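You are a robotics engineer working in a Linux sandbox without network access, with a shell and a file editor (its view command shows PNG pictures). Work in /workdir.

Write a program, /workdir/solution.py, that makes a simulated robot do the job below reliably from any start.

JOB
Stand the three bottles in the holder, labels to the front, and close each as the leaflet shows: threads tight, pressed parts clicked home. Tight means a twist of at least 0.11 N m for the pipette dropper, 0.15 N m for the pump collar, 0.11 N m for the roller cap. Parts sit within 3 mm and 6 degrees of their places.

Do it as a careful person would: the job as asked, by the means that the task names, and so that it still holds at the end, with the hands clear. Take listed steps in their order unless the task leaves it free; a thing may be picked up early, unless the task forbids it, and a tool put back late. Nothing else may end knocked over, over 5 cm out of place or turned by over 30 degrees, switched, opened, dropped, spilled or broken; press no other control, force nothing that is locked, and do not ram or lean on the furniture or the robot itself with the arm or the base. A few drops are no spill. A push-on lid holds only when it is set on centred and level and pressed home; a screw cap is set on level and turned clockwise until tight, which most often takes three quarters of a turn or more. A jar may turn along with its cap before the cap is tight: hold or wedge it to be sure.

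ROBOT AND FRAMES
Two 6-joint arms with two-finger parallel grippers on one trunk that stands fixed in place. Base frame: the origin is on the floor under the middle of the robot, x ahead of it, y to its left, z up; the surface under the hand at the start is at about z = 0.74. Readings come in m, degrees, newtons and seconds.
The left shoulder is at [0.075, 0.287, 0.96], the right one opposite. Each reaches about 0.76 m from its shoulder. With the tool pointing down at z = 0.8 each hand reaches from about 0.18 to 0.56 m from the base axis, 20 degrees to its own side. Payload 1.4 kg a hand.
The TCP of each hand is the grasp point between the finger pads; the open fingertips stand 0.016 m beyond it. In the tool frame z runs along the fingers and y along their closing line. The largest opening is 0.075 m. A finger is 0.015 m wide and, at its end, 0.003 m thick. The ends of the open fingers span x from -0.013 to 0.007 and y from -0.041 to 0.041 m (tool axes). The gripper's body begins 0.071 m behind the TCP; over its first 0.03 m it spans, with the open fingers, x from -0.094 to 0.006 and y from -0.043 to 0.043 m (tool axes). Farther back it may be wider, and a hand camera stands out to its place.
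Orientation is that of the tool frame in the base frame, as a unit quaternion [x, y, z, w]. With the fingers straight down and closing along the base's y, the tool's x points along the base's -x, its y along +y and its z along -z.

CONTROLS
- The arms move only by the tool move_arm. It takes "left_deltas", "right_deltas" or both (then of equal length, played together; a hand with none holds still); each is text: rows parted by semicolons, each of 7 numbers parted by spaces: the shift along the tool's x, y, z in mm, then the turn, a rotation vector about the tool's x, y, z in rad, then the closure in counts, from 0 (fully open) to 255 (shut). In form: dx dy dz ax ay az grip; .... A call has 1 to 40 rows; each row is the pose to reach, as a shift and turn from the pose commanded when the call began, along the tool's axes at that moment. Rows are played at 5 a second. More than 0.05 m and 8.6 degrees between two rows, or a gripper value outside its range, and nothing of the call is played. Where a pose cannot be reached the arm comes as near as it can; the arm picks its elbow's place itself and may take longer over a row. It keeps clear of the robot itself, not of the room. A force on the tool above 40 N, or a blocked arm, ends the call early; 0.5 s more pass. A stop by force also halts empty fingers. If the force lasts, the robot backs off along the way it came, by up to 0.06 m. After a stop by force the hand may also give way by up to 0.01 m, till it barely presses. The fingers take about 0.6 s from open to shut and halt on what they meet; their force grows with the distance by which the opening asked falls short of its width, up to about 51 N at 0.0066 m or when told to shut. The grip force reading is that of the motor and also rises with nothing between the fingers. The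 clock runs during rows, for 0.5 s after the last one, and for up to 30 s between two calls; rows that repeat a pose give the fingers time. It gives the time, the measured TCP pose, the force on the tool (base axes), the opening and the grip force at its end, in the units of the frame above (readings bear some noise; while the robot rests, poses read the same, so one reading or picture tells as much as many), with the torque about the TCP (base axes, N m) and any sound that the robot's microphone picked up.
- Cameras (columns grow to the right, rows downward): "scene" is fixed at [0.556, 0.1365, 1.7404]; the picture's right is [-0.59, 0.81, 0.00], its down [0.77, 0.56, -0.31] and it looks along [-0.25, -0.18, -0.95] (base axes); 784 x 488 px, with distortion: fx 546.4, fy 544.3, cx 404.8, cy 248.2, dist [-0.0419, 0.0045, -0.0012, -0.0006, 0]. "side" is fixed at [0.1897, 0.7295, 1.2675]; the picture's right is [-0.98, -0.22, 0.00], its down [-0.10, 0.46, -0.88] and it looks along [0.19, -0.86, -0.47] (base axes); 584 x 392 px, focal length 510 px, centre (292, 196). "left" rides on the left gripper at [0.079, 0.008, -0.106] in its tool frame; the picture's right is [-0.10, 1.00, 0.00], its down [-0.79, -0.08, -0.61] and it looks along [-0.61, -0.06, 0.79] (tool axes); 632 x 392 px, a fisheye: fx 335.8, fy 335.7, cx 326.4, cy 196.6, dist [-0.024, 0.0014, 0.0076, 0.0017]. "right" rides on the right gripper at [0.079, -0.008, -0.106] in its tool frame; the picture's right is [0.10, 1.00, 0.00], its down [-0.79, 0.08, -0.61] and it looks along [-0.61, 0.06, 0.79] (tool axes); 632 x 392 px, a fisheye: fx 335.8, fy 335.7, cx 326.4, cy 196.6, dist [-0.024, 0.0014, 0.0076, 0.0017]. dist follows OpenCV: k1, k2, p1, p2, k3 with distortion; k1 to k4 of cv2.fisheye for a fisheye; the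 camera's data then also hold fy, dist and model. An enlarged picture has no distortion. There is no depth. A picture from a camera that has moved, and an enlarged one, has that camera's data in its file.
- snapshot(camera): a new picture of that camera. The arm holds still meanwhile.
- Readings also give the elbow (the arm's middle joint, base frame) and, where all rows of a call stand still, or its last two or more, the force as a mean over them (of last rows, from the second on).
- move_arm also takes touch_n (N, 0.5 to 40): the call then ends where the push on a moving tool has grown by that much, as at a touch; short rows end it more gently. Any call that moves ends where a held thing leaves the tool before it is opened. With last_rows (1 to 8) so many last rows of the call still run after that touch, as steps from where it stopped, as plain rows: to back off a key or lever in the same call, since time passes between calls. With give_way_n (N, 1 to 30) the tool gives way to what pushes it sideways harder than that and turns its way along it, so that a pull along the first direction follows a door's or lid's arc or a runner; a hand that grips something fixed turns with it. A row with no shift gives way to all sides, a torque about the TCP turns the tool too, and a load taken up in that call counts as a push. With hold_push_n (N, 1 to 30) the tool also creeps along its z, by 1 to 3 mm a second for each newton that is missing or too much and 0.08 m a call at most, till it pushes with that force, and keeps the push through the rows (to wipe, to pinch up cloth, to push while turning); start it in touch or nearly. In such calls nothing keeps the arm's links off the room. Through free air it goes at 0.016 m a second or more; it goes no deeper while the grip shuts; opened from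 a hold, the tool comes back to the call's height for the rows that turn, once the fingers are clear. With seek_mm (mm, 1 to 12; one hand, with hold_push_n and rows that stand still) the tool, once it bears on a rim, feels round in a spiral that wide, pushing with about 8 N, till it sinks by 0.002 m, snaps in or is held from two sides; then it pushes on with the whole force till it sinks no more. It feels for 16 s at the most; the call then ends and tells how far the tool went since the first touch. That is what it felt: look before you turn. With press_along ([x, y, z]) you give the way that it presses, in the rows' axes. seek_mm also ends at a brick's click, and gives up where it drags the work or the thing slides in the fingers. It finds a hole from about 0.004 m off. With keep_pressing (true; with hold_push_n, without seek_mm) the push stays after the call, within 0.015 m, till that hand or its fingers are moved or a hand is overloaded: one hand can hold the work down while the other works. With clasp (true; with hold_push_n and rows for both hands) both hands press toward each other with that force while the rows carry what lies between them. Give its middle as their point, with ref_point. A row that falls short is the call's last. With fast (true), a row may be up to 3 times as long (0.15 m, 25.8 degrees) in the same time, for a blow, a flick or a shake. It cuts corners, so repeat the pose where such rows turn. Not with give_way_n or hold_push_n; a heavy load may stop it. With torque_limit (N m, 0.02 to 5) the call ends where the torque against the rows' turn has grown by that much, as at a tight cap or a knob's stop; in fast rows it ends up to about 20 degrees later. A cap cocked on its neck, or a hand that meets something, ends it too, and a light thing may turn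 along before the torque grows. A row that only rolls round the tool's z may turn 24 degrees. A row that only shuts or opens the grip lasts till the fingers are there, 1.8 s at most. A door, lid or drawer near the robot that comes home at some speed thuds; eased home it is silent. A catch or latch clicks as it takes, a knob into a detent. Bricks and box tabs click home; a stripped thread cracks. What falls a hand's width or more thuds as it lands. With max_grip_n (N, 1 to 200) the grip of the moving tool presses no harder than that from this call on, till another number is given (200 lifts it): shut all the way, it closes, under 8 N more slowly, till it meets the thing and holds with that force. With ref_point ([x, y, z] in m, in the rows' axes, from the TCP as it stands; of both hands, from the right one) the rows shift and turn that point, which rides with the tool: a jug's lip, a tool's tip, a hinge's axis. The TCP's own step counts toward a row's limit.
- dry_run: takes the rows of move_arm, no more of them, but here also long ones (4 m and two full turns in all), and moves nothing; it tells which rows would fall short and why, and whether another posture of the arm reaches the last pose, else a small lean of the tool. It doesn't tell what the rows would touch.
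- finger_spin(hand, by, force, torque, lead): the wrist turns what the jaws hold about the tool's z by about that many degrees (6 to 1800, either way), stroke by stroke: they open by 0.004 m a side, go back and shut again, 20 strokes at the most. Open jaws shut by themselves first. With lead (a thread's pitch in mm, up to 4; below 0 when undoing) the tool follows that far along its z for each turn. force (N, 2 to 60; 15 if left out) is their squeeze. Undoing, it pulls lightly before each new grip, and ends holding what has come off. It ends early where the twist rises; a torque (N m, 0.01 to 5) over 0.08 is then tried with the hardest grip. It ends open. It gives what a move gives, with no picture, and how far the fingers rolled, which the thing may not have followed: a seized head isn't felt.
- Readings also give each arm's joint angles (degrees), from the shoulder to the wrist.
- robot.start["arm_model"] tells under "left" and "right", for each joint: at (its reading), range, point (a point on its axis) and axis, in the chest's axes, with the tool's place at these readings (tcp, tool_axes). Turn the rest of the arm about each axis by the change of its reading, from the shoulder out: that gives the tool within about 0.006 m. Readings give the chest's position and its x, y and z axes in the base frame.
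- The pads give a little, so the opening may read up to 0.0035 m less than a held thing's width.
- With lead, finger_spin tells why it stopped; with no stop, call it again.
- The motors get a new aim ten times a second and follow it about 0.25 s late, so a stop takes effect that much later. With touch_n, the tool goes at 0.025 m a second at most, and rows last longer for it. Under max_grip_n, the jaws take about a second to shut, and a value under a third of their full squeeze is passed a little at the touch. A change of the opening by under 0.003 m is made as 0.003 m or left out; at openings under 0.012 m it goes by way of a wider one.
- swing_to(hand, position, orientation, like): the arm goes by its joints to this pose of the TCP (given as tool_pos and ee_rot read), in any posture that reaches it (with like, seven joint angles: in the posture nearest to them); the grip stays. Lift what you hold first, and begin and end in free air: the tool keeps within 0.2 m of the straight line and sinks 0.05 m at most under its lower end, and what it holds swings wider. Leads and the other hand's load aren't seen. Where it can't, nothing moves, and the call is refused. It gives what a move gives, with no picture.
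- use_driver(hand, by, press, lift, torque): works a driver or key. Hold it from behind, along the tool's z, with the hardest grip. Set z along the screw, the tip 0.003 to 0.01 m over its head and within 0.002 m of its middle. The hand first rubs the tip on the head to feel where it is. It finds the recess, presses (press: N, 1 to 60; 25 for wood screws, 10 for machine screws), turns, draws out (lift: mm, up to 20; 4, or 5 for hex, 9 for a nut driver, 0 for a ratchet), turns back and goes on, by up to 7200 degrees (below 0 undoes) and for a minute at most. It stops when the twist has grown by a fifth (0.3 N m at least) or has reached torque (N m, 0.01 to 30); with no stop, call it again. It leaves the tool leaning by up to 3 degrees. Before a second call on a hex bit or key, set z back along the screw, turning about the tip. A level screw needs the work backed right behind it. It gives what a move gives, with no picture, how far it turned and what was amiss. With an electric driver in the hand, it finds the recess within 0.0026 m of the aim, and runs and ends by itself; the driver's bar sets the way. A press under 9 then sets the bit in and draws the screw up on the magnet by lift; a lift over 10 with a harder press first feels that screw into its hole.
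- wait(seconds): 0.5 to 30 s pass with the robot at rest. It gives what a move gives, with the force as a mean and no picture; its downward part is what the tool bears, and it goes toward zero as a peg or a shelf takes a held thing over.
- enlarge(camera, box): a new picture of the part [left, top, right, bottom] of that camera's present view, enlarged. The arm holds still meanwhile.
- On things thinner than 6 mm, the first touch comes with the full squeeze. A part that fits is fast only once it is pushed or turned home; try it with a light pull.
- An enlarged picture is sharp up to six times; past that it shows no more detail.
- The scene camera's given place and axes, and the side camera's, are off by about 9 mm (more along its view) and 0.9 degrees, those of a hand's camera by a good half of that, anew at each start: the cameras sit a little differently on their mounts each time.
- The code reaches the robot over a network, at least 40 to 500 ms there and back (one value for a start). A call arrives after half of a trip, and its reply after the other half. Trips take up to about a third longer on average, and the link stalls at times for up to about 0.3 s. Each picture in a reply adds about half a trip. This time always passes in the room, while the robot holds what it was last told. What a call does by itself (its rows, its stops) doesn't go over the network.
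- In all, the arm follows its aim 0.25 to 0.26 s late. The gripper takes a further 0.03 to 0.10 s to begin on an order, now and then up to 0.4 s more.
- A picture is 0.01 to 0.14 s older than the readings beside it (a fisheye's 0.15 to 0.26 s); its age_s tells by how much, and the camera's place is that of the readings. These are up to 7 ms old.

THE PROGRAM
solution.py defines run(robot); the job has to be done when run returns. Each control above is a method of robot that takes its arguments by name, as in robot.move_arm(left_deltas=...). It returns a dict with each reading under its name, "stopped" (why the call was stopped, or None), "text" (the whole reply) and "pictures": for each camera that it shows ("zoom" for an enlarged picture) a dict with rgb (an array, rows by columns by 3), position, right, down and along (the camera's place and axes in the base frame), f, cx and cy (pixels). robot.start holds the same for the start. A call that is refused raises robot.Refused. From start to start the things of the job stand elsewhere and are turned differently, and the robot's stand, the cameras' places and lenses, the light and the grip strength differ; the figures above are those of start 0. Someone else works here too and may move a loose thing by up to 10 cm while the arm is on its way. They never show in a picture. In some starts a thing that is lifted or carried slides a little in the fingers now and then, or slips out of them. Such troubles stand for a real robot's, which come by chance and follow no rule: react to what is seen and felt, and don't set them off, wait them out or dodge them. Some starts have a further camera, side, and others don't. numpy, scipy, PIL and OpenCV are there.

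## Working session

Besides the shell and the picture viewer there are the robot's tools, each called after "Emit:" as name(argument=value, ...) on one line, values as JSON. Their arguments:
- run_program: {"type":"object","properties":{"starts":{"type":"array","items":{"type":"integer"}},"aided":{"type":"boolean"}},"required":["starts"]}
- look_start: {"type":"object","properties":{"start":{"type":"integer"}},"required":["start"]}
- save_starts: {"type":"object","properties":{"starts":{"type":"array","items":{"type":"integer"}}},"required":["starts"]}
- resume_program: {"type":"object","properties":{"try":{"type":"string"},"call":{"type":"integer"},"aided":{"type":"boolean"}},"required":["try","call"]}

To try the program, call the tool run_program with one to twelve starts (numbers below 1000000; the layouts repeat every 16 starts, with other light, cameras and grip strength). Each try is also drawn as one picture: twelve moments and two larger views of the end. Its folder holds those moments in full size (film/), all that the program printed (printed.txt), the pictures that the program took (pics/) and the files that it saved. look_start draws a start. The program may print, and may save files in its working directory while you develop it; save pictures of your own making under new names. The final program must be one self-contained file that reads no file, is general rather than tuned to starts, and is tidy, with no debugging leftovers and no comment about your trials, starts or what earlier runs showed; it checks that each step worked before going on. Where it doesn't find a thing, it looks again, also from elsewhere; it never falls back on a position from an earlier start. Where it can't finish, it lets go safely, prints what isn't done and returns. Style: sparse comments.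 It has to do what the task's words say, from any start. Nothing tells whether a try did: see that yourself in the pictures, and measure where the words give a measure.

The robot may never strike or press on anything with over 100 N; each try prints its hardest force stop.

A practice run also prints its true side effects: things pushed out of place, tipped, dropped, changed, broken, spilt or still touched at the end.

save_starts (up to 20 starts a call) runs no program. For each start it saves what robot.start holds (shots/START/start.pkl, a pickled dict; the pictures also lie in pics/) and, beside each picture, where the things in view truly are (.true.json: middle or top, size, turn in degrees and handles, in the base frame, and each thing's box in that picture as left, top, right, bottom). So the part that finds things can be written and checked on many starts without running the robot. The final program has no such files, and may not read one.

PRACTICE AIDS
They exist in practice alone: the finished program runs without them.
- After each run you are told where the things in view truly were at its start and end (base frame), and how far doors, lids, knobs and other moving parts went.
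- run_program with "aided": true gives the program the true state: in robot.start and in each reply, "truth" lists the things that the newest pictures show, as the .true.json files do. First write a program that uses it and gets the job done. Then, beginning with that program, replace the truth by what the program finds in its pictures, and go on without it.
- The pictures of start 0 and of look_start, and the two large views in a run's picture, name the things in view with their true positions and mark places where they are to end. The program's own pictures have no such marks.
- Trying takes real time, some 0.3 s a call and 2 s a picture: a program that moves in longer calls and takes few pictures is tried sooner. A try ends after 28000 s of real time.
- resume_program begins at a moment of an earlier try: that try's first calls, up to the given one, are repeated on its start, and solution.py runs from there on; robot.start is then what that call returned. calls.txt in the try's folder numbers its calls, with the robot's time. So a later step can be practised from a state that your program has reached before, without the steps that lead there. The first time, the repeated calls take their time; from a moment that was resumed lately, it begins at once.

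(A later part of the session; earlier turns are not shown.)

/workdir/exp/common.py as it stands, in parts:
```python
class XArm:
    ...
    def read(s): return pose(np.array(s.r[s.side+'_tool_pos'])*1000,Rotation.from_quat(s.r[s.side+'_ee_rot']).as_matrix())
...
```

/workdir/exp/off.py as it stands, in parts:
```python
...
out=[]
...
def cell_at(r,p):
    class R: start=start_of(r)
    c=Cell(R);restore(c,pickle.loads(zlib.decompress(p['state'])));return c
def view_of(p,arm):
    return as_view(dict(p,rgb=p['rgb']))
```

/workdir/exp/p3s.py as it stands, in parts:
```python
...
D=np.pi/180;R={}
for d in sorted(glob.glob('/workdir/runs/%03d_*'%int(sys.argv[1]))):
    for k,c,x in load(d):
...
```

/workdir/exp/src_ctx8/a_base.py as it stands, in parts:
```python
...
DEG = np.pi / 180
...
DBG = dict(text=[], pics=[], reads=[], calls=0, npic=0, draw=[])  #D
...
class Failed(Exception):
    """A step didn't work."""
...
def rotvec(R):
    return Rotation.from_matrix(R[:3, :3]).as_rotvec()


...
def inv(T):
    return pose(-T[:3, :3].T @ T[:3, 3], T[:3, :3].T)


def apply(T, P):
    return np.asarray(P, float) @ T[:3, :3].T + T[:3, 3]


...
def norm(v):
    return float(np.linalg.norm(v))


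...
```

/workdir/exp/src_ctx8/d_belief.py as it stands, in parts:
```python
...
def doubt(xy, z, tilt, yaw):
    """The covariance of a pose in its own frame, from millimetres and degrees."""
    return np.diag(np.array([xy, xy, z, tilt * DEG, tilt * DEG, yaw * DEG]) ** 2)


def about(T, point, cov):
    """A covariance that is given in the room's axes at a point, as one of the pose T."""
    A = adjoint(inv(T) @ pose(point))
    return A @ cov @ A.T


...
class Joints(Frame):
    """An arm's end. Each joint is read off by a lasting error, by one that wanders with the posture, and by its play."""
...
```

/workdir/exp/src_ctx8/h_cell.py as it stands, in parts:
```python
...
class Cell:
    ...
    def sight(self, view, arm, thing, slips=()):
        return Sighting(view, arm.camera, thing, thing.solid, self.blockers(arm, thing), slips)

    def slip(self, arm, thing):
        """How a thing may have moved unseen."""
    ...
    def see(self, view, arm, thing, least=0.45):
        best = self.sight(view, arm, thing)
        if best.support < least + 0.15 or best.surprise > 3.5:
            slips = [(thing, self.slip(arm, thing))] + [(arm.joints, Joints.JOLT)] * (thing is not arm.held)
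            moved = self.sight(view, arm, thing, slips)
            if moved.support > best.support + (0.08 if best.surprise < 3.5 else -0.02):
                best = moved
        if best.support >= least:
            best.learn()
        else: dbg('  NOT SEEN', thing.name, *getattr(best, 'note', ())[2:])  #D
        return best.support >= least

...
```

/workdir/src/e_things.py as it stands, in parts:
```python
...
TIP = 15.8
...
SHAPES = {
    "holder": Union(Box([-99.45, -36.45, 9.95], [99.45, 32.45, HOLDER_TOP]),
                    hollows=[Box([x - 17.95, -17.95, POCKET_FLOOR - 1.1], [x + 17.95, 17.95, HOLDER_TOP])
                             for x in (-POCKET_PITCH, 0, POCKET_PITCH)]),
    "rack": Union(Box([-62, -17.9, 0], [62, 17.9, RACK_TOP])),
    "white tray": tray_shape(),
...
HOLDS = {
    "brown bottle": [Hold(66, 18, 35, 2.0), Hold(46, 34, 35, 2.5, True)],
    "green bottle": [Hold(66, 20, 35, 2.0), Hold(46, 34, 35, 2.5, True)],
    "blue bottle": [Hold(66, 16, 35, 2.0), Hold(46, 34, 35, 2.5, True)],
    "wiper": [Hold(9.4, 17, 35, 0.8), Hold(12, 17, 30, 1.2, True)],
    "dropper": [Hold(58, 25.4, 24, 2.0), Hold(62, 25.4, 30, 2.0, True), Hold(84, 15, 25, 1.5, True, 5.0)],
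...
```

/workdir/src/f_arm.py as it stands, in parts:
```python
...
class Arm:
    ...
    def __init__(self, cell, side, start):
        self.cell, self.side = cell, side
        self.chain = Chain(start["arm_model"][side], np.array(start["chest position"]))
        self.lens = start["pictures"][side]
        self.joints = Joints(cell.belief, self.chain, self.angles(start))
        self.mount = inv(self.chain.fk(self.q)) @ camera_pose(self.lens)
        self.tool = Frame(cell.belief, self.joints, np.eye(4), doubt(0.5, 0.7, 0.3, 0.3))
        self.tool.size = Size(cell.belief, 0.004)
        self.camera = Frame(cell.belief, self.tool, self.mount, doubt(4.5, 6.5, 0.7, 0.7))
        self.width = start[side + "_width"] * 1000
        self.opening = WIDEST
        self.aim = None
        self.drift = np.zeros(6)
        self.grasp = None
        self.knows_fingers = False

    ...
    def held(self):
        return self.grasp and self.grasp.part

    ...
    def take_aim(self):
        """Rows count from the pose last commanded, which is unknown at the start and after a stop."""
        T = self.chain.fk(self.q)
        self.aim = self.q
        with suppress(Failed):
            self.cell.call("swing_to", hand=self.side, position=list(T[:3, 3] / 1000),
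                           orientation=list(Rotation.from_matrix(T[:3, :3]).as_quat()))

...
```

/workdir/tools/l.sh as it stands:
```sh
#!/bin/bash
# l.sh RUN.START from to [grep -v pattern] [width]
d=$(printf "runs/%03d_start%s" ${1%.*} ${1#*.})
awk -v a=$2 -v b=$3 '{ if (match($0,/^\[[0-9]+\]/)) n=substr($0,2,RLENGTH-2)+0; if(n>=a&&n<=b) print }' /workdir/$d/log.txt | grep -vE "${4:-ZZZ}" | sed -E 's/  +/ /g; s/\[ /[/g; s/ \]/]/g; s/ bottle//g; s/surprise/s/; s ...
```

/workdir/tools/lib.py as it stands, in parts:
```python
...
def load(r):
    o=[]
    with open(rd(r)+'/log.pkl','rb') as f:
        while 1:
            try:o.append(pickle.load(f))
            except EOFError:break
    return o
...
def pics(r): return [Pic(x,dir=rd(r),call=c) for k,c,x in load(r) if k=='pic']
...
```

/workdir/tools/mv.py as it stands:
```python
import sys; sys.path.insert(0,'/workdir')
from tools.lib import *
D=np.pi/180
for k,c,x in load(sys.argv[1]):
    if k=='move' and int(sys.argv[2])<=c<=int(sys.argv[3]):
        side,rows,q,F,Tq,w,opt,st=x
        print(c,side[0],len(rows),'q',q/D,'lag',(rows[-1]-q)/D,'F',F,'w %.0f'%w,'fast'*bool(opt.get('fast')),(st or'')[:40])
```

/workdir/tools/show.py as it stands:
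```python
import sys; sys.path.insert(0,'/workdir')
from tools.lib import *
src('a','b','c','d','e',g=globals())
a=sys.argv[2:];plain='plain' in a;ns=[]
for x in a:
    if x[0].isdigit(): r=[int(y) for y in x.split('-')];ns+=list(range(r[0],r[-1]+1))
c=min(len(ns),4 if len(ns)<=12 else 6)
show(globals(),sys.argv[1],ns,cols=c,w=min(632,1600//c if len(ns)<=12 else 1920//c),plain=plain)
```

```bash
cd /workdir && tools/l.sh 30.44 40 140 "pic|fit|settle|guesses|PLAN direct" 150 | head -80
```

```text
[40] rivals [('brown', 0.81), ('brown', 0.81), ('brown', 0.5)]
[40] label brown {2: 0.009, 3: 0.1}
[40] FOUND brown [626.54 218.21 781.59] [-0.03 0.01 1.] <brown [604 236 744 818] y-88 t0>
[40] ===== work t=78 real 128
[40] ===== brown t=78 real 128
[40] PLAN brown 1.881 left h 66 lean 28.000 spin 60.000 via None
[42] hover [8.15 2.43 2.01] opening 43 play 12.500
[42] close in [18.46 -6.77 20.12] 26.671 seen
[45] close in [3.64 -2.45 -3.42] -1.265 seen
[46] close in [-0.1 -0.63 -2.51] -2.268 
[47] close in [2.23 -2. -3.05] -1.644 seen
[48] gripped 33.000 from 43.000 rows 7 force 33.400
[49] gripped 33.000 from 33.000 rows 5 force 33.100
[49] TROUBLE the fingers missed the brown
[53] ===== brown t=112 real 159
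[53] PLAN brown 2.245 left h 66 lean 34.000 spin 40.000 via None
[55] NOT SEEN brown sup 0.38 weak 0.10 n 276 s 2.4 [3.75 0.45 -4.61 0.16 -0.57 -1.44]
[55] TROUBLE the brown isn't where it should be
[59] ===== brown t=120 real 165
[59] LOOK left [617.63 218.87 740.] 0 ['brown']
[61] NOT SEEN rack
[61] NOT SEEN grey tray
[62] rivals [('brown', 0.77), ('brown', 0.49)]
[62] label brown {2: 0.115, 3: 0.005}
[62] FOUND brown [624.12 216.9 781.76] [-0.02 0.01 1.] <brown [598 239 744 818] y-117 t0>
[62] PLAN brown 3.913 left h 66 lean 40.000 spin 60.000 via None
[64] hover [7.77 -3.49 -3.82] opening 43 play 12.500
[64] close in [19.27 -5.17 11.74] 21.474 seen
[67] close in [6.6 -4.57 -2.13] 2.760 seen
[70] close in [3.16 -3.69 4.48] 5.507 seen
[71] close in [2.14 -2.6 -0.1] 1.334 
[72] close in [1.53 -4.61 -0.39] 0.737 seen
[73] close in [0.51 -2.12 0.3] 0.550 
[74] close in [0.67 -1.89 0.3] 0.658 seen
[75] gripped 16.800 from 42.000 rows 6 force 34.400
[77] ===== held brown t=156 real 212
[77] turn 0.000 cost 7.722 rise 0.000
[80] ===== over brown t=164 real 225
[80] turn 0.000 cost 1.938 rise 0.000
[83] line up [-1.15 2.8] aim [0. 0.] gap 15.150 tilt [-0.3 -1.2 -0.01] <brown [438 73 792 867] y-11 t1> <holder [499 60 740 776] y-11 t0>
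[85] line up [0.04 0.86] aim [0. 0.] gap 14.924 tilt [-0.62 -1.51 0.04] <brown [439 71 792 867] y-11 t2> <holder [499 60 740 776] y-11 t0>
[87] line up [-0.12 1.24] aim [0. 0.] gap 16.116 tilt [-0.63 -1.48 0.09] <brown [439 71 793 868] y-11 t2> <holder [499 60 740 776] y-11 t0>
[89] line up [1.28 -0.54] aim [0. 0.] gap 16.093 tilt [-0.95 -1.81 0.14] <brown [441 70 793 868] y-11 t2> <holder [499 60 740 776] y-11 t0>
[91] line up [-0.05 -0.37] aim [0. 0.] gap 16.035 tilt [-1. -1.59 0.16] <brown [439 70 793 868] y-11 t2> <holder [499 60 740 776] y-11 t0>
[92] swung in [-0.23 1.75 14.96] entry 22.000 [-3.3 3.7 0.8] lag [-0.01 1.22 -0.27 0.39 -0.06 -0.12]
[93] seen [0.34 1.82 16.33] <brown [436 75 770 845] y-11 t1> <holder [499 60 740 776] y-11 t0>
[94] sink [1.84 0.83 4.62] [7. -8.5 -0.3]
[96] down [0.78 1.28 0.1] [0.3 -0.6 3.1] <brown [436 76 754 829] y-11 t1> <holder [499 60 740 776] y-11 t0>
[99] left brown [-64.61 2.44 12.18] [0.08 -0.05 -0.13] <brown [436 76 754 828] y-12 t0>
[99] ===== green t=198 real 268
[99] PLAN green 0.864 left h 66 lean 22.000 spin 30.000 via None
[101] hover [7.59 2.15 1.66] opening 45 play 12.500
[101] close in [12.84 -8.41 22.6] 25.998 seen
[104] close in [1.76 -4.77 -1.59] -0.715 seen
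[105] close in [-2.4 0.02 -0.39] -1.261 
[106] close in [0.05 -1.13 -1.09] -0.995 seen
[107] gripped 18.600 from 44.800 rows 6 force 34.400
[109] NOT SEEN green SLIP sup 0.45 weak 0.29 n 425 s 3.8 [-1.8 -6.2 -5.18 -4.6 3.08 11.52]
[109] TROUBLE the green isn't where it should be
[117] left green [563.27 297.61 746.52] [-0.48 0.14 -26.67] <green [554 310 744 818] y-25 t0>
[120] ===== green t=238 real 314
[120] PLAN green 0.433 left h 66 lean 22.000 spin 10.000 via None
[122] hover [-2.1 0.15 -1.31] opening 45 play 12.500
[122] close in [6.3 0.66 22.06] 22.842 seen
[125] close in [-0.46 -0.32 -1.11] -1.199 seen
[126] gripped 18.800 from 45.600 rows 7 force 35.000
[128] ===== held green t=250 real 327
[128] turn 0.000 cost 0.067 rise 0.000
[129] TEXT ['stopped in row 6 (left hand): the held thing left the tool; the commanded pose is now the measured one']
[129] TROUBLE the left arm was stopped: stopped in row 6 (left hand): the held thing left the tool; the commanded pose is now the measured one
[133] ===== green t=257 real 333
[133] LOOK left [564.45 277.54 740.] 0 ['green']
[135] NOT SEEN rack
[135] NOT SEEN grey tray
[136] rivals [('green', 0.66), ('green', 0.45)]
[136] label green {2: -0.006, 3: 0.058}
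[136] FOUND green [594.78 294.7 781.67] [-0.02 0. 1.] <green [564 313 744 818] y-32 t0>
[136] PLAN green 0.651 left h 66 lean 22.000 spin 30.000 via None
[138] hover [10.75 -1.4 -4.19] opening 45 play 10.656
[140] hover [4.26 -1.49 -6.77] opening 45 play 10.656
```

```bash
cd /workdir && tools/l.sh 30.44 160 242 "pic|fit|settle|guesses|PLAN direct|line up" 150 | head -64
```

```text
[161] swung in [0.15 0.04 19.73] entry 22.000 [0.8 -0.3 2.8] lag [-0.01 1.84 -0.46 -0.06 0.01 -0.03]
[162] rubbed [0.23 0.12 15.1]
[163] seen [0.08 0.31 14.9] <green [500 64 769 844] y-11 t1> <holder [499 60 740 776] y-11 t0>
[164] sink [1.41 -0.76 2.47] [11.8 -6. -0.8]
[165] down [0.77 -0.49 0.17] [8. -4.9 4.] <green [499 65 754 828] y-11 t0> <holder [499 60 740 776] y-11 t0>
[168] left green [-0.25 0.73 13.36] [-0.27 0.09 -0.1] <green [499 65 754 828] y-11 t0>
[168] ===== blue t=313 real 403
[168] PLAN blue 3.505 left h 66 lean 34.000 spin 40.000 via None
[170] hover [7.03 5.87 0.67] opening 41 play 12.500
[170] close in [14.72 -10.45 20.64] 25.678 seen
[173] close in [5.56 -5.54 -1.45] 2.096 seen
[174] close in [1.03 -2.06 0.06] 0.622 
[175] close in [2.65 -2.03 -0.81] 0.828 seen
[176] gripped 14.800 from 41.200 rows 7 force 35.000
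[178] ===== held blue t=332 real 426
[178] turn 0.000 cost inf rise 0.000
[178] TROUBLE the blue can't go to its seat the way it is held
[186] left blue [563.79 224.74 745.76] [0.11 -1.22 -49.72] <blue b [552 240 744 818] y-49 t0>
[189] ===== blue t=348 real 446
[189] PLAN blue 1.882 left h 66 lean 34.000 spin 0.000 via None
[191] hover [-2.82 -0.22 -1.78] opening 41 play 12.500
[191] close in [11.4 2.74 19.86] 22.868 seen
[194] close in [-3.2 0. -2.67] -3.991 seen
[195] close in [-1.18 -0.55 0.94] 0.136 
[196] close in [-0.79 -0.16 0.98] 0.381 seen
[197] gripped 15.200 from 41.800 rows 7 force 35.600
[199] ===== held blue t=365 real 463
[199] turn 0.000 cost 0.041 rise 0.000
[202] ===== over blue t=369 real 470
[202] turn 0.000 cost 0.021 rise 0.000
[210] swung in [-0.86 0.35 15.99] entry 22.000 [-6.7 4.7 0.2] lag [0.05 1.25 -0.33 -0.49 0.04 -0.02]
[211] seen [-0.76 0.62 16.45] <blue b [562 52 770 844] y-12 t0> <holder [499 60 740 776] y-11 t0>
[212] sink [0.59 -0.22 7.51] [2.2 -1.2 3.3]
[214] down [-0.18 -0.64 0.64] [-7.1 4.3 0.3] <blue b [562 52 754 828] y-12 t0> <holder [499 60 740 776] y-11 t0>
[217] left blue [64.06 1.04 14.1] [0.91 -0.41 0.27] <blue b [562 52 754 828] y-12 t0>
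[217] ===== wiper t=394 real 503
[217] PLAN wiper 1.893 right h 9.400 lean 28.000 spin 0.000 via None
[220] hover [-2.86 -0.86 -9.11] opening 42 play 9.876
[220] close in [2.24 1.3 10.58] 10.445 seen
[223] close in [-1.09 -1.16 -0.49] -0.947 seen
[224] close in [-1.71 -1.24 2.12] 1.052 
[225] close in [-0.03 -1.01 1.] 0.863 
[226] close in [0.58 -0.8 1.17] 1.304 seen
[227] close in [-3.78 -0.92 -2.35] -3.858 
[228] close in [-2.88 -0.34 -0.31] -1.650 
[229] close in [-2.56 -0.64 -2.27] -3.224 
[230] close in [-2.5 -1.32 -2.] -2.955 
[231] close in [-2.38 -1. -2.23] -3.104 
[232] close in [-2.98 -0.42 -1.71] -2.923 
[233] close in [-2.08 -0.62 -1.73] -2.515 
[234] close in [-2.06 -1.63 -1.78] -2.557 
[235] close in [-4.24 -0.57 -3.47] -5.073 
[236] TROUBLE the fingers don't get round the wiper
[240] FAILED Traceback (most recent call last):
 File "solution.py", line 2353, in steps
 try: f()
 ~^^
 File "solution.py", line 2370, in <lambda>
 todo=[('survey',lambda:attempt(c,survey))]*(not RESUME)+[('work',lambda:work(c,P,tr)),('inspect',lambda:attempt(c,inspect)),('work2',lambda:work(c,P,
 ~~~~^^^^^^^^
 File "solution.py", line 2235, in work
 trouble = attempt(cell, advance, cell.things[ready[0]])
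 File "solution.py", line 2365, in attempt
 if DBG['troubles']>=MAXTROUBLE: raise Enough()
```

```bash
cd /workdir && tools/l.sh 30.53 53 79 "pic|close in" 130 | head -40; tools/l.sh 30.53 108 133 "pic|fit" 130 | head -40
```

```text
[53] fit brown sup 0.77 weak 0.62 n 279 s 2.3 [1.5 2.82 3.17 0.5 -0.1 -0.12]
[53] hover [-3.45 4.8 -1.26] opening 43 play 12.500
[55] settle [1, 3, 4] [0.07 0.49 -2.85 2.01 1.09 -0.69]
[56] fit brown sup 0.80 weak 0.65 n 438 s 0.5 [0.48 0. 0.35 -0.01 -0.04 -0.09]
[58] settle [1, 3, 4] [0.11 1.2 -2.5 1.36 0.78 -0.62]
[59] fit brown sup 0.82 weak 0.69 n 443 s 2.4 [0.01 0. 0.67 -0.05 -0.1 0.85]
[60] settle [3, 4] [0.05 0.09 -2.97 1.8 1.09 -0.57]
[62] settle [1, 3, 4] [0.03 0.69 -2.56 1.81 0.84 -0.51]
[63] fit brown sup 0.82 weak 0.67 n 444 s 1.4 [1.82 1.15 0.82 0.18 -0.11 -0.15]
[64] settle [1, 3, 4] [0.02 0.85 -2.65 2.1 1. -0.75]
[65] settle [1, 3, 4] [-0. 0.69 -2.68 2.18 1.03 -0.67]
[66] settle [1, 3, 4] [0.04 1.52 -3.91 2.93 0.94 -0.71]
[67] settle [3, 4] [0.03 0.65 -4.47 2.98 1.12 -0.55]
[69] settle [1, 3, 4] [0.07 -0.06 -1.85 1.63 0.73 -0.58]
[70] fit brown SLIP sup 0.80 weak 0.67 n 434 s 0.7 [2.11 2.26 0.87 0.39 -0.05 -4.62]
[72] settle [1, 3, 4] [-0.1 1.53 -2.88 2.07 0.92 -0.69]
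[73] fit brown sup 0.79 weak 0.68 n 445 s 1.0 [-0.42 0.47 1.2 0.09 -0.03 0.21]
[74] settle [1, 3, 4] [0.02 0.47 -2.81 2.05 0.92 -0.58]
[76] settle [1, 3, 4] [-0.07 0.88 -1.92 1.66 0.75 -0.62]
[77] fit brown sup 0.79 weak 0.65 n 445 s 0.4 [0.04 0.43 0.04 0.04 0.05 -0.11]
[78] gripped 1.600 from 43.000 rows 7 force 31.700
[78] TROUBLE the fingers missed the brown
[109] settle [1, 3, 4] [0.11 0.07 -1.73 1.18 0.94 -0.54]
[110] close in [5.18 -5.1 5.89] 7.463 seen
[112] settle [1, 3, 4] [0.12 0.99 -2.33 1.5 0.86 -0.47]
[113] close in [1.97 -4.35 0.84] 1.541 seen
[114] settle [3, 4] [-0.04 -0.12 -2.79 1.66 1.29 -0.11]
[114] close in [10.18 -5.1 11.16] 14.193 
[116] settle [1, 3, 4] [0.03 -0.09 -1.63 1.04 1.1 -0.38]
[117] close in [5.88 -4.5 6.71] 8.485 seen
[119] settle [1, 3, 4] [0.07 0.73 -2.5 1.53 1.01 -0.47]
[120] close in [3.87 -5.27 3.21] 4.480 seen
[121] settle [1, 3, 4] [-0.06 1.25 -3.13 2. 1.02 -0.53]
[121] close in [3.15 -3.58 2.1] 3.095 
[122] close in [3.15 -4.42 2.1] 3.112 seen
[123] settle [3, 4] [0.11 -0.34 -2.87 1.5 1.06 -0.17]
[123] close in [11.96 -6.2 13.25] 16.754 
[125] settle [1, 3, 4] [0.09 0.92 -2.68 1.67 1.05 -0.21]
[126] close in [3.81 -4.81 2.65] 3.946 seen
[127] settle [1, 3, 4] [-0. 0.6 -2.49 1.66 0.97 -0.22]
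[127] close in [4.52 -3.86 4.72] 6.064 
[128] settle [1, 3, 4] [0.11 1.04 -2.01 1.77 1.07 -0.4]
[128] close in [-1.82 -4.56 0.06] -0.495 
[129] settle [3, 4] [-0. 0.2 -3.19 1.74 1.21 -0.29]
[129] TROUBLE the fingers don't get round the brown
[133] ===== brown t=305 real 331
[133] PLAN direct brown 1.044 here 0.016 there 0.016
[133] PLAN brown 1.044 right h 66 lean 28.000 spin 30.000 via None
```

```bash
cd /workdir && cat > /tmp/t.py <<'E'
import sys;sys.path.insert(0,'/workdir')
from tools.lib import *
L=load(sys.argv[1]);n=sys.argv[2]
for k,c,x in L:
    if k=='pic' and int(sys.argv[3])<=x['at']<=int(sys.argv[4]):
        t=[v for kk,v in x['truth'].items() if kk.startswith(n)][0];print(x['n'],x['at'],np.round(np.array(t['centre'])*1000),t['foot_top_z'],'yaw',t['yaw'],'tilt',t['tilt'],[k for k in t if k not in('name','centre','yaw','tilt','foot_top_z','box')] if x['at']==int(sys.argv[3]) else '')
E
cp /tmp/t.py tools/tr.py; python3 tools/tr.py 30.44 green 106 130; tools/l.sh 30.44 106 110 "ZZZ" 150; python3 tools/mv.py 30.44 107 110 | head -20; python3 tools/show.py 30.44 $(python3 tools/tr.py 30.44 green 106 112 | cut -d' ' -f1 | tr '\n' ' ')
```

```text
49 106 [530. 317. 781.] [0.744, 0.818] yaw -87.0 tilt 0 ['size']
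50 109 [527. 323. 797.] [0.76, 0.835] yaw -68.0 tilt 2 
51 112 [547. 308. 803.] [0.765, 0.84] yaw -10.0 tilt 1 
52 117 [554. 310. 781.] [0.744, 0.818] yaw -25.0 tilt 0 
53 122 [554. 310. 781.] [0.744, 0.818] yaw -25.0 tilt 0 
54 125 [554. 310. 781.] [0.744, 0.818] yaw -25.0 tilt 0 
55 128 [553. 310. 794.] [0.757, 0.831] yaw -26.0 tilt 1 
[106] pic 49 f 837
[106] fit green sup 0.83 weak 0.69 n 469 s 1.0 [-1.62 -2.86 -0.19 -0.49 0.02 0.24]
[106] close in [0.05 -1.13 -1.09] -0.995 seen
[107] gripped 18.600 from 44.800 rows 6 force 34.400
[109] pic 50 f 823
[109] NOT SEEN green SLIP sup 0.45 weak 0.29 n 425 s 3.8 [-1.8 -6.2 -5.18 -4.6 3.08 11.52]
[109] TROUBLE the green isn't where it should be
107 l 6 q [  4.06  48.41 -18.99 -36.9  -18.41 -61.7 ] lag [ 0.04 -0.14 -0.03 -0.11  0.03  0.03] F [ 2.1  0.3 -0.7] w 19  
108 l 3 q [  4.05  47.61 -21.32 -33.94 -18.41 -61.68] lag [ 0.01 -2.02 -0.69  0.49 -0.09 -0.02] F [-1.1  0.  -4.7] w 19  
```

```bash
cd /workdir && cat src/c_vision.py; grep -n "def \|^class " src/b_shapes.py | tr '\n' ' '
```

```text
# ---------------------------------------------------------------- seeing

RAY_STEPS = np.cumsum(0.4 * 1.075 ** np.arange(48))


class Fit:
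    """A pose in the camera's frame, what the picture tells of it, and the share of its edges that were found,
    in all and on its weakest side."""

    def __init__(self, T, info, hits, outward):
        self.T, self.info, self.count = T, info, len(hits)
        self.support = float(hits.sum() / max(self.count, 1))
        sides = np.arange(8) * np.pi / 4
        weights = np.maximum(outward @ [np.cos(sides), np.sin(sides)], 0) ** 6
        shares = (hits @ weights + 0.3) / (weights.sum(0) + 1)
        self.weakest = float(shares[weights.sum(0) > 2].min(initial=self.support))


class View:
    """An undistorted picture. Poses that its methods take are in the camera's frame."""

    def __init__(self, rgb, f, centre):
        self.rgb, self.f, self.centre = np.asarray(rgb, np.float32), f, centre
        self.size = np.array(self.rgb.shape[1::-1])
        self.maps = {}
        self.soft = cv2.GaussianBlur(self.rgb, (0, 0), 1.0)
        self.gx = cv2.Sobel(self.soft, cv2.CV_32F, 1, 0, scale=0.125)
        self.gy = cv2.Sobel(self.soft, cv2.CV_32F, 0, 1, scale=0.125)
        self.slope = np.sqrt((self.gx ** 2 + self.gy ** 2).sum(2))
        self.grain = max(0.35, float(np.percentile(self.slope[::4, ::4], 40)))

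    def reduced(self, k):
        """The picture k times smaller, in which only strong edges count."""
        if k > 1 and -k not in self.maps:
            w, h = self.size // k
            rgb = self.rgb[:h * k, :w * k].reshape(h, k, w, k, 3).mean((1, 3))
            small = View(rgb, self.f / k, (self.centre + 0.5) / k - 0.5)
            small.grain = max(small.grain, 0.005 * float(np.percentile(rgb, 80)))
            self.maps[-k] = small
        return self.maps.get(-k, self)

    def project(self, P):
        return P[..., :2] / np.maximum(P[..., 2:], 1.0) * self.f + self.centre

    def on_level(self, camera, uv, z):
        d = np.c_[(uv - self.centre) / self.f, np.ones(len(uv))] @ camera[:3, :3].T
        return camera[:3, 3] + d * (z - camera[2, 3]) / np.minimum(d[:, 2:], -1e-6)

    def shows(self, uv, border=4):
        return ((uv > border) & (uv < self.size - 1 - border)).all(-1)

    def sample(self, image, uv):
        uv = np.asarray(uv, np.float32)
        flat = uv.reshape(len(uv), -1, 2)
        got = cv2.remap(image, flat[..., 0], flat[..., 1], cv2.INTER_LINEAR, borderMode=cv2.BORDER_REPLICATE)
        return got.reshape(uv.shape[:-1] + image.shape[2:])

    def hidden(self, P, blockers):
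        hit, rays = np.zeros(len(P), bool), unit(P)
        for solid, T in blockers:
            middle, radius = bounds(solid)
            ahead = ((P - apply(T, middle)) * rays).sum(1)
            near = (np.linalg.norm(np.cross(rays, apply(T, middle)), axis=1) < radius) & (ahead > -radius) & ~hit
            if near.any():
                ahead = ahead[near, None]
                steps = np.where(ahead > radius, ahead + np.linspace(-radius, radius, len(RAY_STEPS)), RAY_STEPS)
                hit[near] = solid.inside(apply(inv(T), P[near, None] - rays[near, None] * steps[..., None])).any(1)
        return hit

    def visible_edges(self, solid, T, blockers=(), gap=5.0, whole=False):
        P, t = solid.edges(inv(T)[:3, 3], gap * norm(T[:3, 3]) / self.f)
        Q = apply(T, P)
        keep = (self.shows(self.project(Q)) | whole) & (Q[:, 2] > 20)
        keep &= np.linalg.norm(np.cross(unit(Q), t @ T[:3, :3].T), axis=1) > 0.25
        keep[keep] = ~self.hidden(Q[keep], [(solid, T), *blockers])
        return P[keep], t[keep]

    def outline(self, P, t, T):
        Q = apply(T, P)
        uv = self.project(Q)
        along = unit(self.project(Q + 0.05 * t @ T[:3, :3].T) - uv)
        return Q, uv, np.c_[-along[:, 1], along[:, 0]]

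    def nearest_edges(self, uv, n, reach):
        """Along each normal: the offset of the likeliest edge, and how clear that edge is."""
        s = np.arange(-reach - 1, reach + 1.01, 0.5)
        at = uv[:, None] + s[:, None] * n[:, None]
        side = np.c_[n[:, 1], -n[:, 0]][:, None]
        gx = sum(self.sample(self.gx, at + k * side) for k in (-1.5, 0, 1.5)) / 3
        gy = sum(self.sample(self.gy, at + k * side) for k in (-1.5, 0, 1.5)) / 3
        nx, ny = n[:, 0, None, None], n[:, 1, None, None]
        across = np.linalg.norm(gx * nx + gy * ny, axis=2)
        askew = np.linalg.norm(gy * nx - gx * ny, axis=2)
        a, b, c = across[:, :-4], across[:, 2:-2], across[:, 4:]
        peak = (b >= across[:, 1:-3]) & (b > across[:, 3:-1]) & (askew[:, 2:-2] < 0.5 * b)
        clear = np.where(peak, b ** 2 / (b ** 2 + (3 * self.grain) ** 2), 0)
        best = (clear * b ** 0.25 * np.exp(-0.7 * (s[2:-2] / reach) ** 2)).argmax(1)
        rows = np.arange(len(uv))
        a, b, c = a[rows, best], b[rows, best], c[rows, best]
        shift = np.clip(0.5 * (c - a) / np.maximum(2 * b - a - c, 1e-6), -0.6, 0.6)
        return s[2:-2][best] + shift, clear[rows, best]

    def refine(self, solid, T, prior, mean=None, blockers=(), reach=6.0, gap=4.0):
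        """Moves the solid until its edges lie on those of the picture."""
        mean = T if mean is None else mean
        for k, r in enumerate(np.r_[np.geomspace(reach, 2.0, 6), 2.0]):
            if k % 3 == 0:
                P, t = self.visible_edges(solid, T, blockers, gap)
            if len(P) < 8:
                return Fit(T, np.zeros((6, 6)), np.zeros(0), np.zeros((0, 2)))
            Q, uv, n = self.outline(P, t, T)
            off, clear = self.nearest_edges(uv, n, r)
            g = np.c_[n, -(n * Q[:, :2]).sum(1) / Q[:, 2]] * self.f / Q[:, 2:] @ T[:3, :3]
            J = np.c_[g, np.cross(P, g)]
            pull, x = twist(inv(T) @ mean), np.zeros(6)
            for scale in (r / 2, r / 3, r / 4):
                w = clear / (1 + ((off - J @ x) / scale) ** 2) ** 2 * min(1.0, 40 / len(P)) / (0.15 * r) ** 2
                info = J.T @ (w[:, None] * J)
                x = np.linalg.solve(info + prior, J.T @ (w * off) + prior @ pull)
            T = T @ from_twist(x)
        outward = n * np.sign(((uv - uv.mean(0)) * n).sum(1))[:, None]
        near = np.clip(0.2 * self.f / Q[:, 2], 0.8, 1.3)
        return Fit(T, info, clear * np.exp(-0.5 * ((off - J @ x) / near) ** 2), outward)

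    def edge_maps(self, slack):
        """For each of twelve directions: how clear an edge lies within slack pixels."""
        if slack not in self.maps:
            xx, xy, yy = (self.gx ** 2).sum(2), (self.gx * self.gy).sum(2), (self.gy ** 2).sum(2)
            total = xx + yy + 1e-6
            clear = total / (total + (4 * self.grain) ** 2 + 0.5 * cv2.GaussianBlur(total, (0, 0), 2.5))
            disc = cv2.getStructuringElement(cv2.MORPH_ELLIPSE, (2 * slack + 1,) * 2)
            maps = []
            for a in np.arange(12) * np.pi / 12:
                c, s = np.float32(np.cos(a)), np.float32(np.sin(a))
                share = np.square(np.square(np.square((xx * c * c + 2 * xy * c * s + yy * s * s) / total)))
                m = cv2.GaussianBlur(cv2.dilate(clear * share, disc), (0, 0), 0.5 * slack + 0.3)
                m[[0, -1]] = m[:, [0, -1]] = 0.15
                maps.append(m)
            self.maps[slack] = np.array(maps)
        return self.maps[slack]

    def match(self, solid, T, shifts, slack, blockers=(), most=120, whole=False):
        """How well the solid's edges agree with the picture for each of many shifts of it."""
        P, t = self.visible_edges(solid, T, blockers, max(4.0, 4 * bounds(solid)[1] * self.f / norm(T[:3, 3]) / most), whole)
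        if len(P) < 8:
            return np.zeros(len(shifts))
        some = np.unique(np.linspace(0, len(P) - 1, most).astype(int))
        Q, _, n = self.outline(P[some], t[some], T)
        which = np.round(np.arctan2(n[:, 1], n[:, 0]) * 12 / np.pi).astype(int) % 12
        uv = np.clip(self.project(Q + shifts[:, None]) + 0.5, 0, self.size - 1).astype(int)
        return self.edge_maps(slack)[which, uv[..., 1], uv[..., 0]].mean(1)

    def search(self, solid, T, cov, blockers=(), tries=3):
        """Fits the solid at the places that match best among those that the covariance allows."""
        middle, radius = bounds(solid)
        centre = apply(T, middle)
        ray, pixel = unit(centre), centre[2] / self.f
        side = unit(np.cross([0, 1, 0], ray))
        axes = np.array([side, np.cross(ray, side), ray])
        A = axes @ T[:3, :3] @ adjoint(pose(-middle))[:3]
        S = A @ cov @ A.T
        slope = np.linalg.solve(S[:2, :2], S[:2, 2])
        within = 3.5 * np.sqrt(np.diag(S)[:2]) + 2.0
        slack = int(np.clip(round(within.max() / pixel / 25), 1, 4))
        step = max(1.5 * slack * pixel, within.max() / 30)
        deep = step * norm(centre) / radius
        grid = np.stack(np.meshgrid(*(np.arange(-int(w / s), int(w / s) + 1) * s for w, s in (
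            (within[0], step), (within[1], step), (3 * np.sqrt(S[2, 2] - slope @ S[:2, 2]), deep)))), -1)
        grid[..., 2] += grid[..., :2] @ slope
        shifts = grid.reshape(-1, 3) @ axes
        values, ways = np.linalg.eigh(cov[3:, 3:] * ([[1, 1, 0], [1, 1, 0], [0, 0, 0]] if isinstance(solid, Lathe) else 1))
        turns = [np.zeros(3)]
        for sigma, way in zip(np.sqrt(values[1:]), ways.T[1:]):
            n = min(2, int(sigma * radius / pixel / (3 + 2 * slack)))
            turns = [v + way * k * 2 * sigma / (n + 0.5) for v in turns for k in range(-n, n + 1)]
        starts = [T @ turned(np.eye(4), v, middle) for v in turns]
        score = np.array([self.match(solid, start, shifts, slack, blockers).reshape(grid.shape[:3]) for start in starts])
        tops = np.flatnonzero((score == ndimage.maximum_filter(score, (1, 3, 3, 3))) & (score >= 0.85 * score.max()))
        tops = tops[np.argsort(-score.ravel()[tops])[:tries]]
        prior = np.linalg.inv(2 * cov)
        fits = [self.refine(solid, shifted(starts[i // len(shifts)], shifts[i % len(shifts)]), prior, T, blockers, 4.0 + slack)
                for i in tops]
        return max(fits, key=lambda fit: fit.support)


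def as_view(picture):
    return View(picture["rgb"], float(picture["f"]), np.array([picture["cx"], picture["cy"]]) - 0.5)


def camera_pose(picture):
    axes = np.array([picture["right"], picture["down"], picture["along"]], float).T
    return pose(np.array(picture["position"], float) * 1000, Rotation.from_matrix(axes).as_matrix())
4:def line_points(a, b, step, trim=0.0): 13:def stacked(pieces): 18:def bounds(solid): 27:class Lathe: 30:    def __init__(self, *outline): 41:    def inside(self, P): 46:    def edges(self, eye, step): 66:    def hull(self): 70:    def skin(self): 79:class Box: 82:    def __init__(self, low, high, radius=0.0): 87:    def depth(self, P): 93:    def inside(self, P): 96:    def edges(self, eye, step): 115:    def hull(self): 119:    def skin(self): 125:class Union: 128:    def __init__(self, *members, hollows=()): 132:    def inside(self, P): 140:    def edges(self, eye, step): 147:    def hull(self): 150:    def skin(self): 154:class Fingers: 162:    def __init__(self, width, margin=0.0): 166:    def inside(self, P): 176:    def edges(self, eye, step): 182:    def hull(self): 
```

```bash
cd /workdir && tools/l.sh 30.53 640 697 "pic|fit|settle|guesses|PLAN direct" 150 | tail -32; grep -E "=====" runs/030_start53/log.txt | awk '{printf "%s %s %s %s; ", $1,$3,$4,$5}' | cut -c1-1500
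```

```text
[662] TEXT ['heard: snap']
[662] press 25 [1.7 0.7 6.3] [0.59 -1.06 -1.19] True
[666] left button [1.74 0.6 88.1] [-0.74 -0.09 10.05] <button [440 -150 843 857] y-58 t0>
[666] ===== cover t=1468 real 1734
[666] PLAN cover 0.626 right h 33 lean 22.000 spin 60.000 via None
[668] hover [-6.38 1.13 -4.75] opening 58 play 12.500
[668] close in [6.23 -7.04 23.65] 24.499 seen
[671] close in [7.34 -3.1 1.18] 3.876 seen
[674] close in [6.82 -2.75 5.3] 7.493 seen
[677] close in [7.75 -2.36 6.78] 9.204 seen
[680] close in [4.34 -3.19 3.53] 4.926 seen
[681] close in [1.44 -2.79 -0.59] 0.010 
[682] close in [1.02 -3.02 -1.09] -0.605 seen
[683] gripped 32.000 from 58.200 rows 7 force 31.200
[685] NOT SEEN cover SLIP sup 0.45 weak 0.10 n 315 s 4.0 [11.26 14.86 -8.56 4.81 -4.81 2.88]
[685] TROUBLE the cover isn't where it should be
[694] left cover [410.11 -293.65 744.63] [0.14 -0.14 -60.23] <cover [415 -297 744 791] y-136 t0>
[696] FAILED Traceback (most recent call last):
 File "solution.py", line 2353, in steps
 try: f()
 ~^^
 File "solution.py", line 2370, in <lambda>
 todo=[('survey',lambda:attempt(c,survey))]*(not RESUME)+[('work',lambda:work(c,P,tr)),('inspect',lambda:attempt(c,inspect)),('work2',lambda:work(c,P,
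 ~~~~^^^^^^^^
 File "solution.py", line 2235, in work
 trouble = attempt(cell, advance, cell.things[ready[0]])
 File "solution.py", line 2365, in attempt
 if DBG['troubles']>=MAXTROUBLE: raise Enough()
 ^^^^^^^^^^^^^^
<run_path>.Enough

[696] ===== end t=1525 real 1785
[0] survey t=0 real; [28] work t=44 real; [28] brown bottle t=44; [45] brown bottle t=90; [82] brown bottle t=182; [93] held brown bottle; [100] brown bottle t=218; [133] brown bottle t=305; [160] held brown bottle; [163] over brown bottle; [234] green bottle t=502; [243] held green bottle; [246] over green bottle; [258] blue bottle t=548; [270] held blue bottle; [273] over blue bottle; [284] wiper t=597 real; [301] held wiper t=651; [304] over wiper t=654; [356] dropper t=750 real; [373] held dropper t=784; [376] over dropper t=792; [444] dropper t=949 real; [479] pump t=1029 real; [501] pump t=1110 real; [523] pump t=1188 real; [541] held pump t=1237; [544] over pump t=1240; [561] collar t=1269 real; [573] held collar t=1290; [576] over collar t=1294; [591] collar t=1320 real; [631] button t=1402 real; [643] held button t=1430; [646] over button t=1434; [666] cover t=1468 real; [696] end t=1525 real; 
```

```bash
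cd /workdir && python3 tools/tr.py 30.53 cover 680 694; python3 tools/show.py 30.53 $(python3 tools/tr.py 30.53 cover 682 690 | cut -d' ' -f1 | tr '\n' ' '); tools/l.sh 30.50 70 78 "pic" 140;  tools/l.sh 30.50 250 258 "pic" 140; python3 tools/tr.py 30.50 collar 250 262;python3 tools/tr.py 30.50 green 66 80
```

```text
230 680 [374. 153. 767.] [0.744, 0.791] yaw -76.0 tilt 0 ['size']
231 682 [374. 153. 767.] [0.744, 0.791] yaw -76.0 tilt 0 
232 685 [375. 158. 790.] [0.765, 0.816] yaw -75.0 tilt 5 
233 689 [ 421. -300.  787.] [0.762, 0.812] yaw -136.0 tilt 4 
234 694 [ 415. -297.  767.] [0.744, 0.791] yaw -136.0 tilt 0 
[70] fit green SLIP sup 0.81 weak 0.68 n 443 s 2.8 [3.31 -7.94 0.98 -3.3 0.62 -15.16]
[75] fit green sup 0.75 weak 0.55 n 318 s 0.8 [0.46 -1.66 -0.57 0.51 -0.02 0.87]
[75] left green [371.24 -325.06 744.68] [-0.35 -0.47 -146.02] <green [369 -319 744 818] y-146 t0>
[77] ===== green t=146 real 202
[77] PLAN direct green 0.126 here 0.016 there 0.016
[77] PLAN green 0.126 right h 66 lean 15.000 spin 160.000 via None
[251] fit green sup 0.75 weak 0.37 n 184 s 1.3 [0.05 0.69 0.29 0.23 0.03 -0.46]
[251] fit pump sup 0.62 weak 0.43 n 260 s 0.4 [0.03 0.77 0.25 0.22 -0.25 0.]
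[251] left pump [-0.06 0.77 75.24] [-0.16 -0.37 -79.74] <pump [391 -195 770 849] y-71 t0>
[251] ===== collar t=468 real 593
[251] PLAN direct collar 1.529 here 1.028 there 0.272
[251] PLAN collar 1.529 right h 4.500 lean 22.000 spin 0.000 via None
[253] NOT SEEN collar SLIP sup 0.12 weak 0.04 n 294 s 3.4 [14.86 14.33 5.22 -0.15 3.59 1.05]
[253] TROUBLE the collar isn't where it should be
[257] ===== collar t=479 real 602
[257] LOOK right [415.34 -429.99 740.] 0 ['collar']
93 251 [ 416. -422.  751.] [0.744, 0.758] yaw -92.0 tilt 0 
94 253 [ 353. -402.  751.] [0.744, 0.758] yaw -95.0 tilt 0 
95 259 [ 353. -402.  751.] [0.744, 0.758] yaw -95.0 tilt 0 
96 260 [ 353. -402.  751.] [0.744, 0.758] yaw -95.0 tilt 0 
97 262 [ 353. -402.  751.] [0.744, 0.758] yaw -95.0 tilt 0 
33 66 [453. 131. 791.] [0.753, 0.829] yaw -101.0 tilt 4 ['size']
34 70 [ 361. -318.  803.] [0.765, 0.842] yaw -162.0 tilt 4 
35 75 [ 369. -319.  781.] [0.744, 0.818] yaw -146.0 tilt 0 
36 79 [ 369. -319.  781.] [0.744, 0.818] yaw -146.0 tilt 0 
```

```bash
cd /workdir && cat > tools/slides.py <<'E'
import sys,zlib,glob;sys.path.insert(0,'/workdir')
from tools.lib import *
src('a','b','c','d','e',g=globals())
names=list(SHAPES)
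for d in sum([sorted(glob.glob('runs/%03d_*'%int(a))) for a in sys.argv[1:]],[]):
    last=None;o=[];n=0
    for k,c,x in load(d):
        if k!='pic' or not x.get('state'): continue
        S=pickle.loads(zlib.decompress(x['state']));g=[a['grasp'] for a in S['objs'][1:3] if a.get('grasp')]
        if not g: last=None;continue
        nm=g[0][2];T=[t['local'] for t in S['objs'][3:] if t.get('name')==nm][0];h=HOLDS[nm][g[0][3]].height
        p=apply(T,[0,0,h])
        if last and last[0]==nm:
            dp=p-last[2];dr=rotvec(T@inv(last[1]))/DEG
            if norm(dp)>2 or norm(dr)>4: o.append('%s@%d#%d %s %s'%(nm[:5],x['at'],n,np.round(dp,0),np.round(dr,0)));
            n+=1
        else: n=0
        last=(nm,T,p)
    print(d[5:],' | '.join(o).replace('. ',' ').replace('.]',']').replace('  ',' '))
E
python3 tools/slides.py 27 28 30
```

```text
027_start49 
027_start50 
027_start53 
027_start56 
027_start57 
027_start63 
028_start49 pump@251#5 [ 1 -0 -2] [ 0 -0 0] | pump@258#8 [ 1 -0 -2] [ 0 -0 0]
028_start50 
028_start53 
028_start56 
028_start57 
028_start63 
030_start44 brown@79#0 [-6 -1 3] [ 9 -1 6] | brown@80#1 [ 1 -0 2] [-0 -1 1]
030_start49 
030_start50 cover@360#1 [-0 -0 -3] [-0 -0 -0] | cover@380#9 [ 2 0 -2] [ 1 15 0] | cover@383#10 [-0 -0 4] [-1 16 1]
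030_start53 brown@95#0 [ 7 -1 -4] [ -2  1 -16] | brown@162#0 [ 4 -1 -1] [ 4 3 -3] | brown@199#16 [ 1 0 -1] [-2 11 -1] | brown@216#23 [ 1 0 -0] [-1 6 -1]
030_start56 dropp@168#1 [ 1 0 -2] [0 2 0]
030_start63 blue @95#1 [2 0 2] [-2 -1 -1]
```

```bash
cd /workdir && python3 tools/show.py 30.53 231 232 233
```

```text
(no output)
```

View /workdir/v/a.jpg

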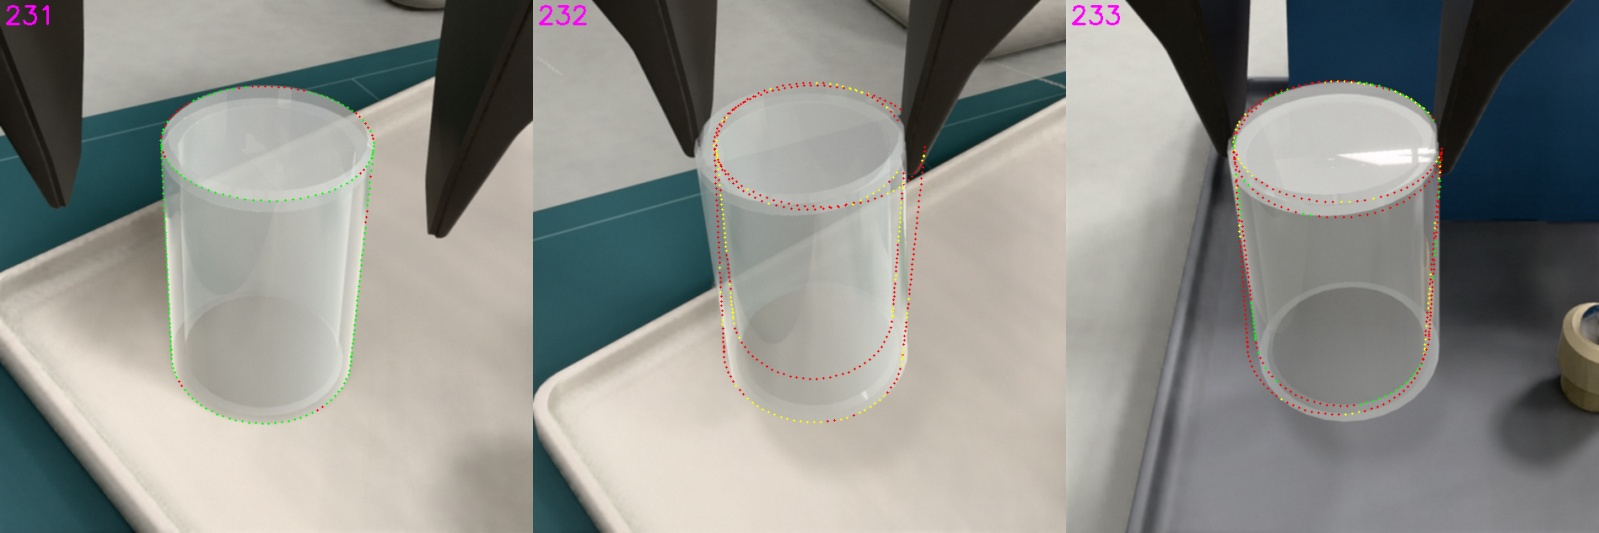

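```bash
cd /workdir && cat > /tmp/e.py <<'E'
import sys;sys.path.insert(0,'/workdir')
from tools.ed import *
J='src/j_hands.py';G='src/g_plan.py';F='src/f_arm.py';K='src/k_job.py';E='src/e_things.py';H='src/h_cell.py'
sub(F,'''                self.aim = None
                raise Failed("the %s arm was stopped''','''                for arm in self.cell.arms:
                    arm.aim = None
                raise Failed("the %s arm was stopped''')
sub(F,'which is unknown at the start and after a stop.','which is unknown at the start and after a stop of either arm.')
cut(H,'''        if best.support < least + 0.15 or best.surprise > 3.5:''','''        if best.support >= least:''','''        slip = self.slip(arm, thing)
        if thing is arm.held:
            ways = [[(thing, slip)], [(thing, 4 * slip + about(thing.local, np.array([0, 0, TIP]), doubt(0.5, 0, 6, 0)))]]
        else:
            ways = [[(thing, slip), (arm.joints, Joints.JOLT)]]
        for slips in ways:
            if best.support < least + 0.15 or best.surprise > 3.5:
                moved = self.sight(view, arm, thing, slips)
                if moved.support > best.support + (0.08 if best.surprise < 3.5 else -0.02):
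                    best = moved
''')
E
python3 /tmp/e.py; cat > exp/held.py <<'E'
exec(open('/workdir/exp/off.py').read())
ims=[]
for a in sys.argv[1:]:
    r,n=a.split(':');p=[x for x in pics(r) if x['n']==int(n)][0];c=cell_at(r,p);arm=[x for x in c.arms if x.held][0];v=view_of(p,arm)
    out.clear();t0=time.time();T0=arm.held.local;DBG['draw']=[];ok=c.see(v,arm,arm.held)
    h=arm.grasp.hold.height
    print(a,ok,out[-1][:60],apply(arm.held.local,[0,0,h])-apply(T0,[0,0,h]),rotvec(arm.held.local@inv(T0))/DEG,'%.1fs'%(time.time()-t0))
E
grep -n "def pics" -A8 tools/lib.py | head -14; python3 exp/held.py 30.53:232 30.53:233 30.44:50 30.44:51 30.50:33 30.50:34
```

```text
19:def pics(r): return [Pic(x,dir=rd(r),call=c) for k,c,x in load(r) if k=='pic']
20-def sheet(ims,cols,name,w=520,h=None,rgb=True):
21-    h=h or w;o=[]
22-    for i in ims:
23-        i=np.ascontiguousarray(i[:,:,::-1] if rgb else i);k=min(w/i.shape[1],h/i.shape[0])
24-        i=cv2.resize(i,(int(i.shape[1]*k),int(i.shape[0]*k)),interpolation=cv2.INTER_AREA if k<1 else cv2.INTER_CUBIC)
25-        c=np.zeros((h,w,3),np.uint8);c[:i.shape[0],:i.shape[1]]=i;o.append(c)
26-    while len(o)%cols: o.append(o[0]*0)
27-    cv2.imwrite('/workdir/v/'+name,np.vstack([np.hstack(o[i:i+cols]) for i in range(0,len(o),cols)]))
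30.53:232 True   fit cover SLIP sup 0.77 weak 0.68 n 369 surprise 0.9 [ 3.8 [-0.72 -1.11 -0.1 ] [ 4.93  0.18 -1.9 ] 2.6s
30.53:233 True   fit cover SLIP sup 0.88 weak 0.72 n 372 surprise 0.8 [ 3.4 [-0.46 -1.1  -0.8 ] [ 4.26 -0.31 -1.95] 2.5s
30.44:50 True   fit green bottle SLIP sup 0.81 weak 0.75 n 411 surprise 1. [ 6.04 -0.5  -3.65] [ -5.05   0.25 -19.37] 4.3s
30.44:51 True   fit green bottle SLIP sup 0.66 weak 0.43 n 450 surprise 2. [ 6.37 -0.4  -0.2 ] [ -3.64  -1.33 -14.54] 1.5s
30.50:33 True   fit green bottle SLIP sup 0.83 weak 0.73 n 442 surprise 2. [ 4.66  0.42 -4.23] [ 5.87  1.24 14.27] 1.3s
30.50:34 True   fit green bottle SLIP sup 0.81 weak 0.68 n 443 surprise 2. [ 4.68  0.4  -4.18] [ 6.02  1.54 14.22] 1.5s
```

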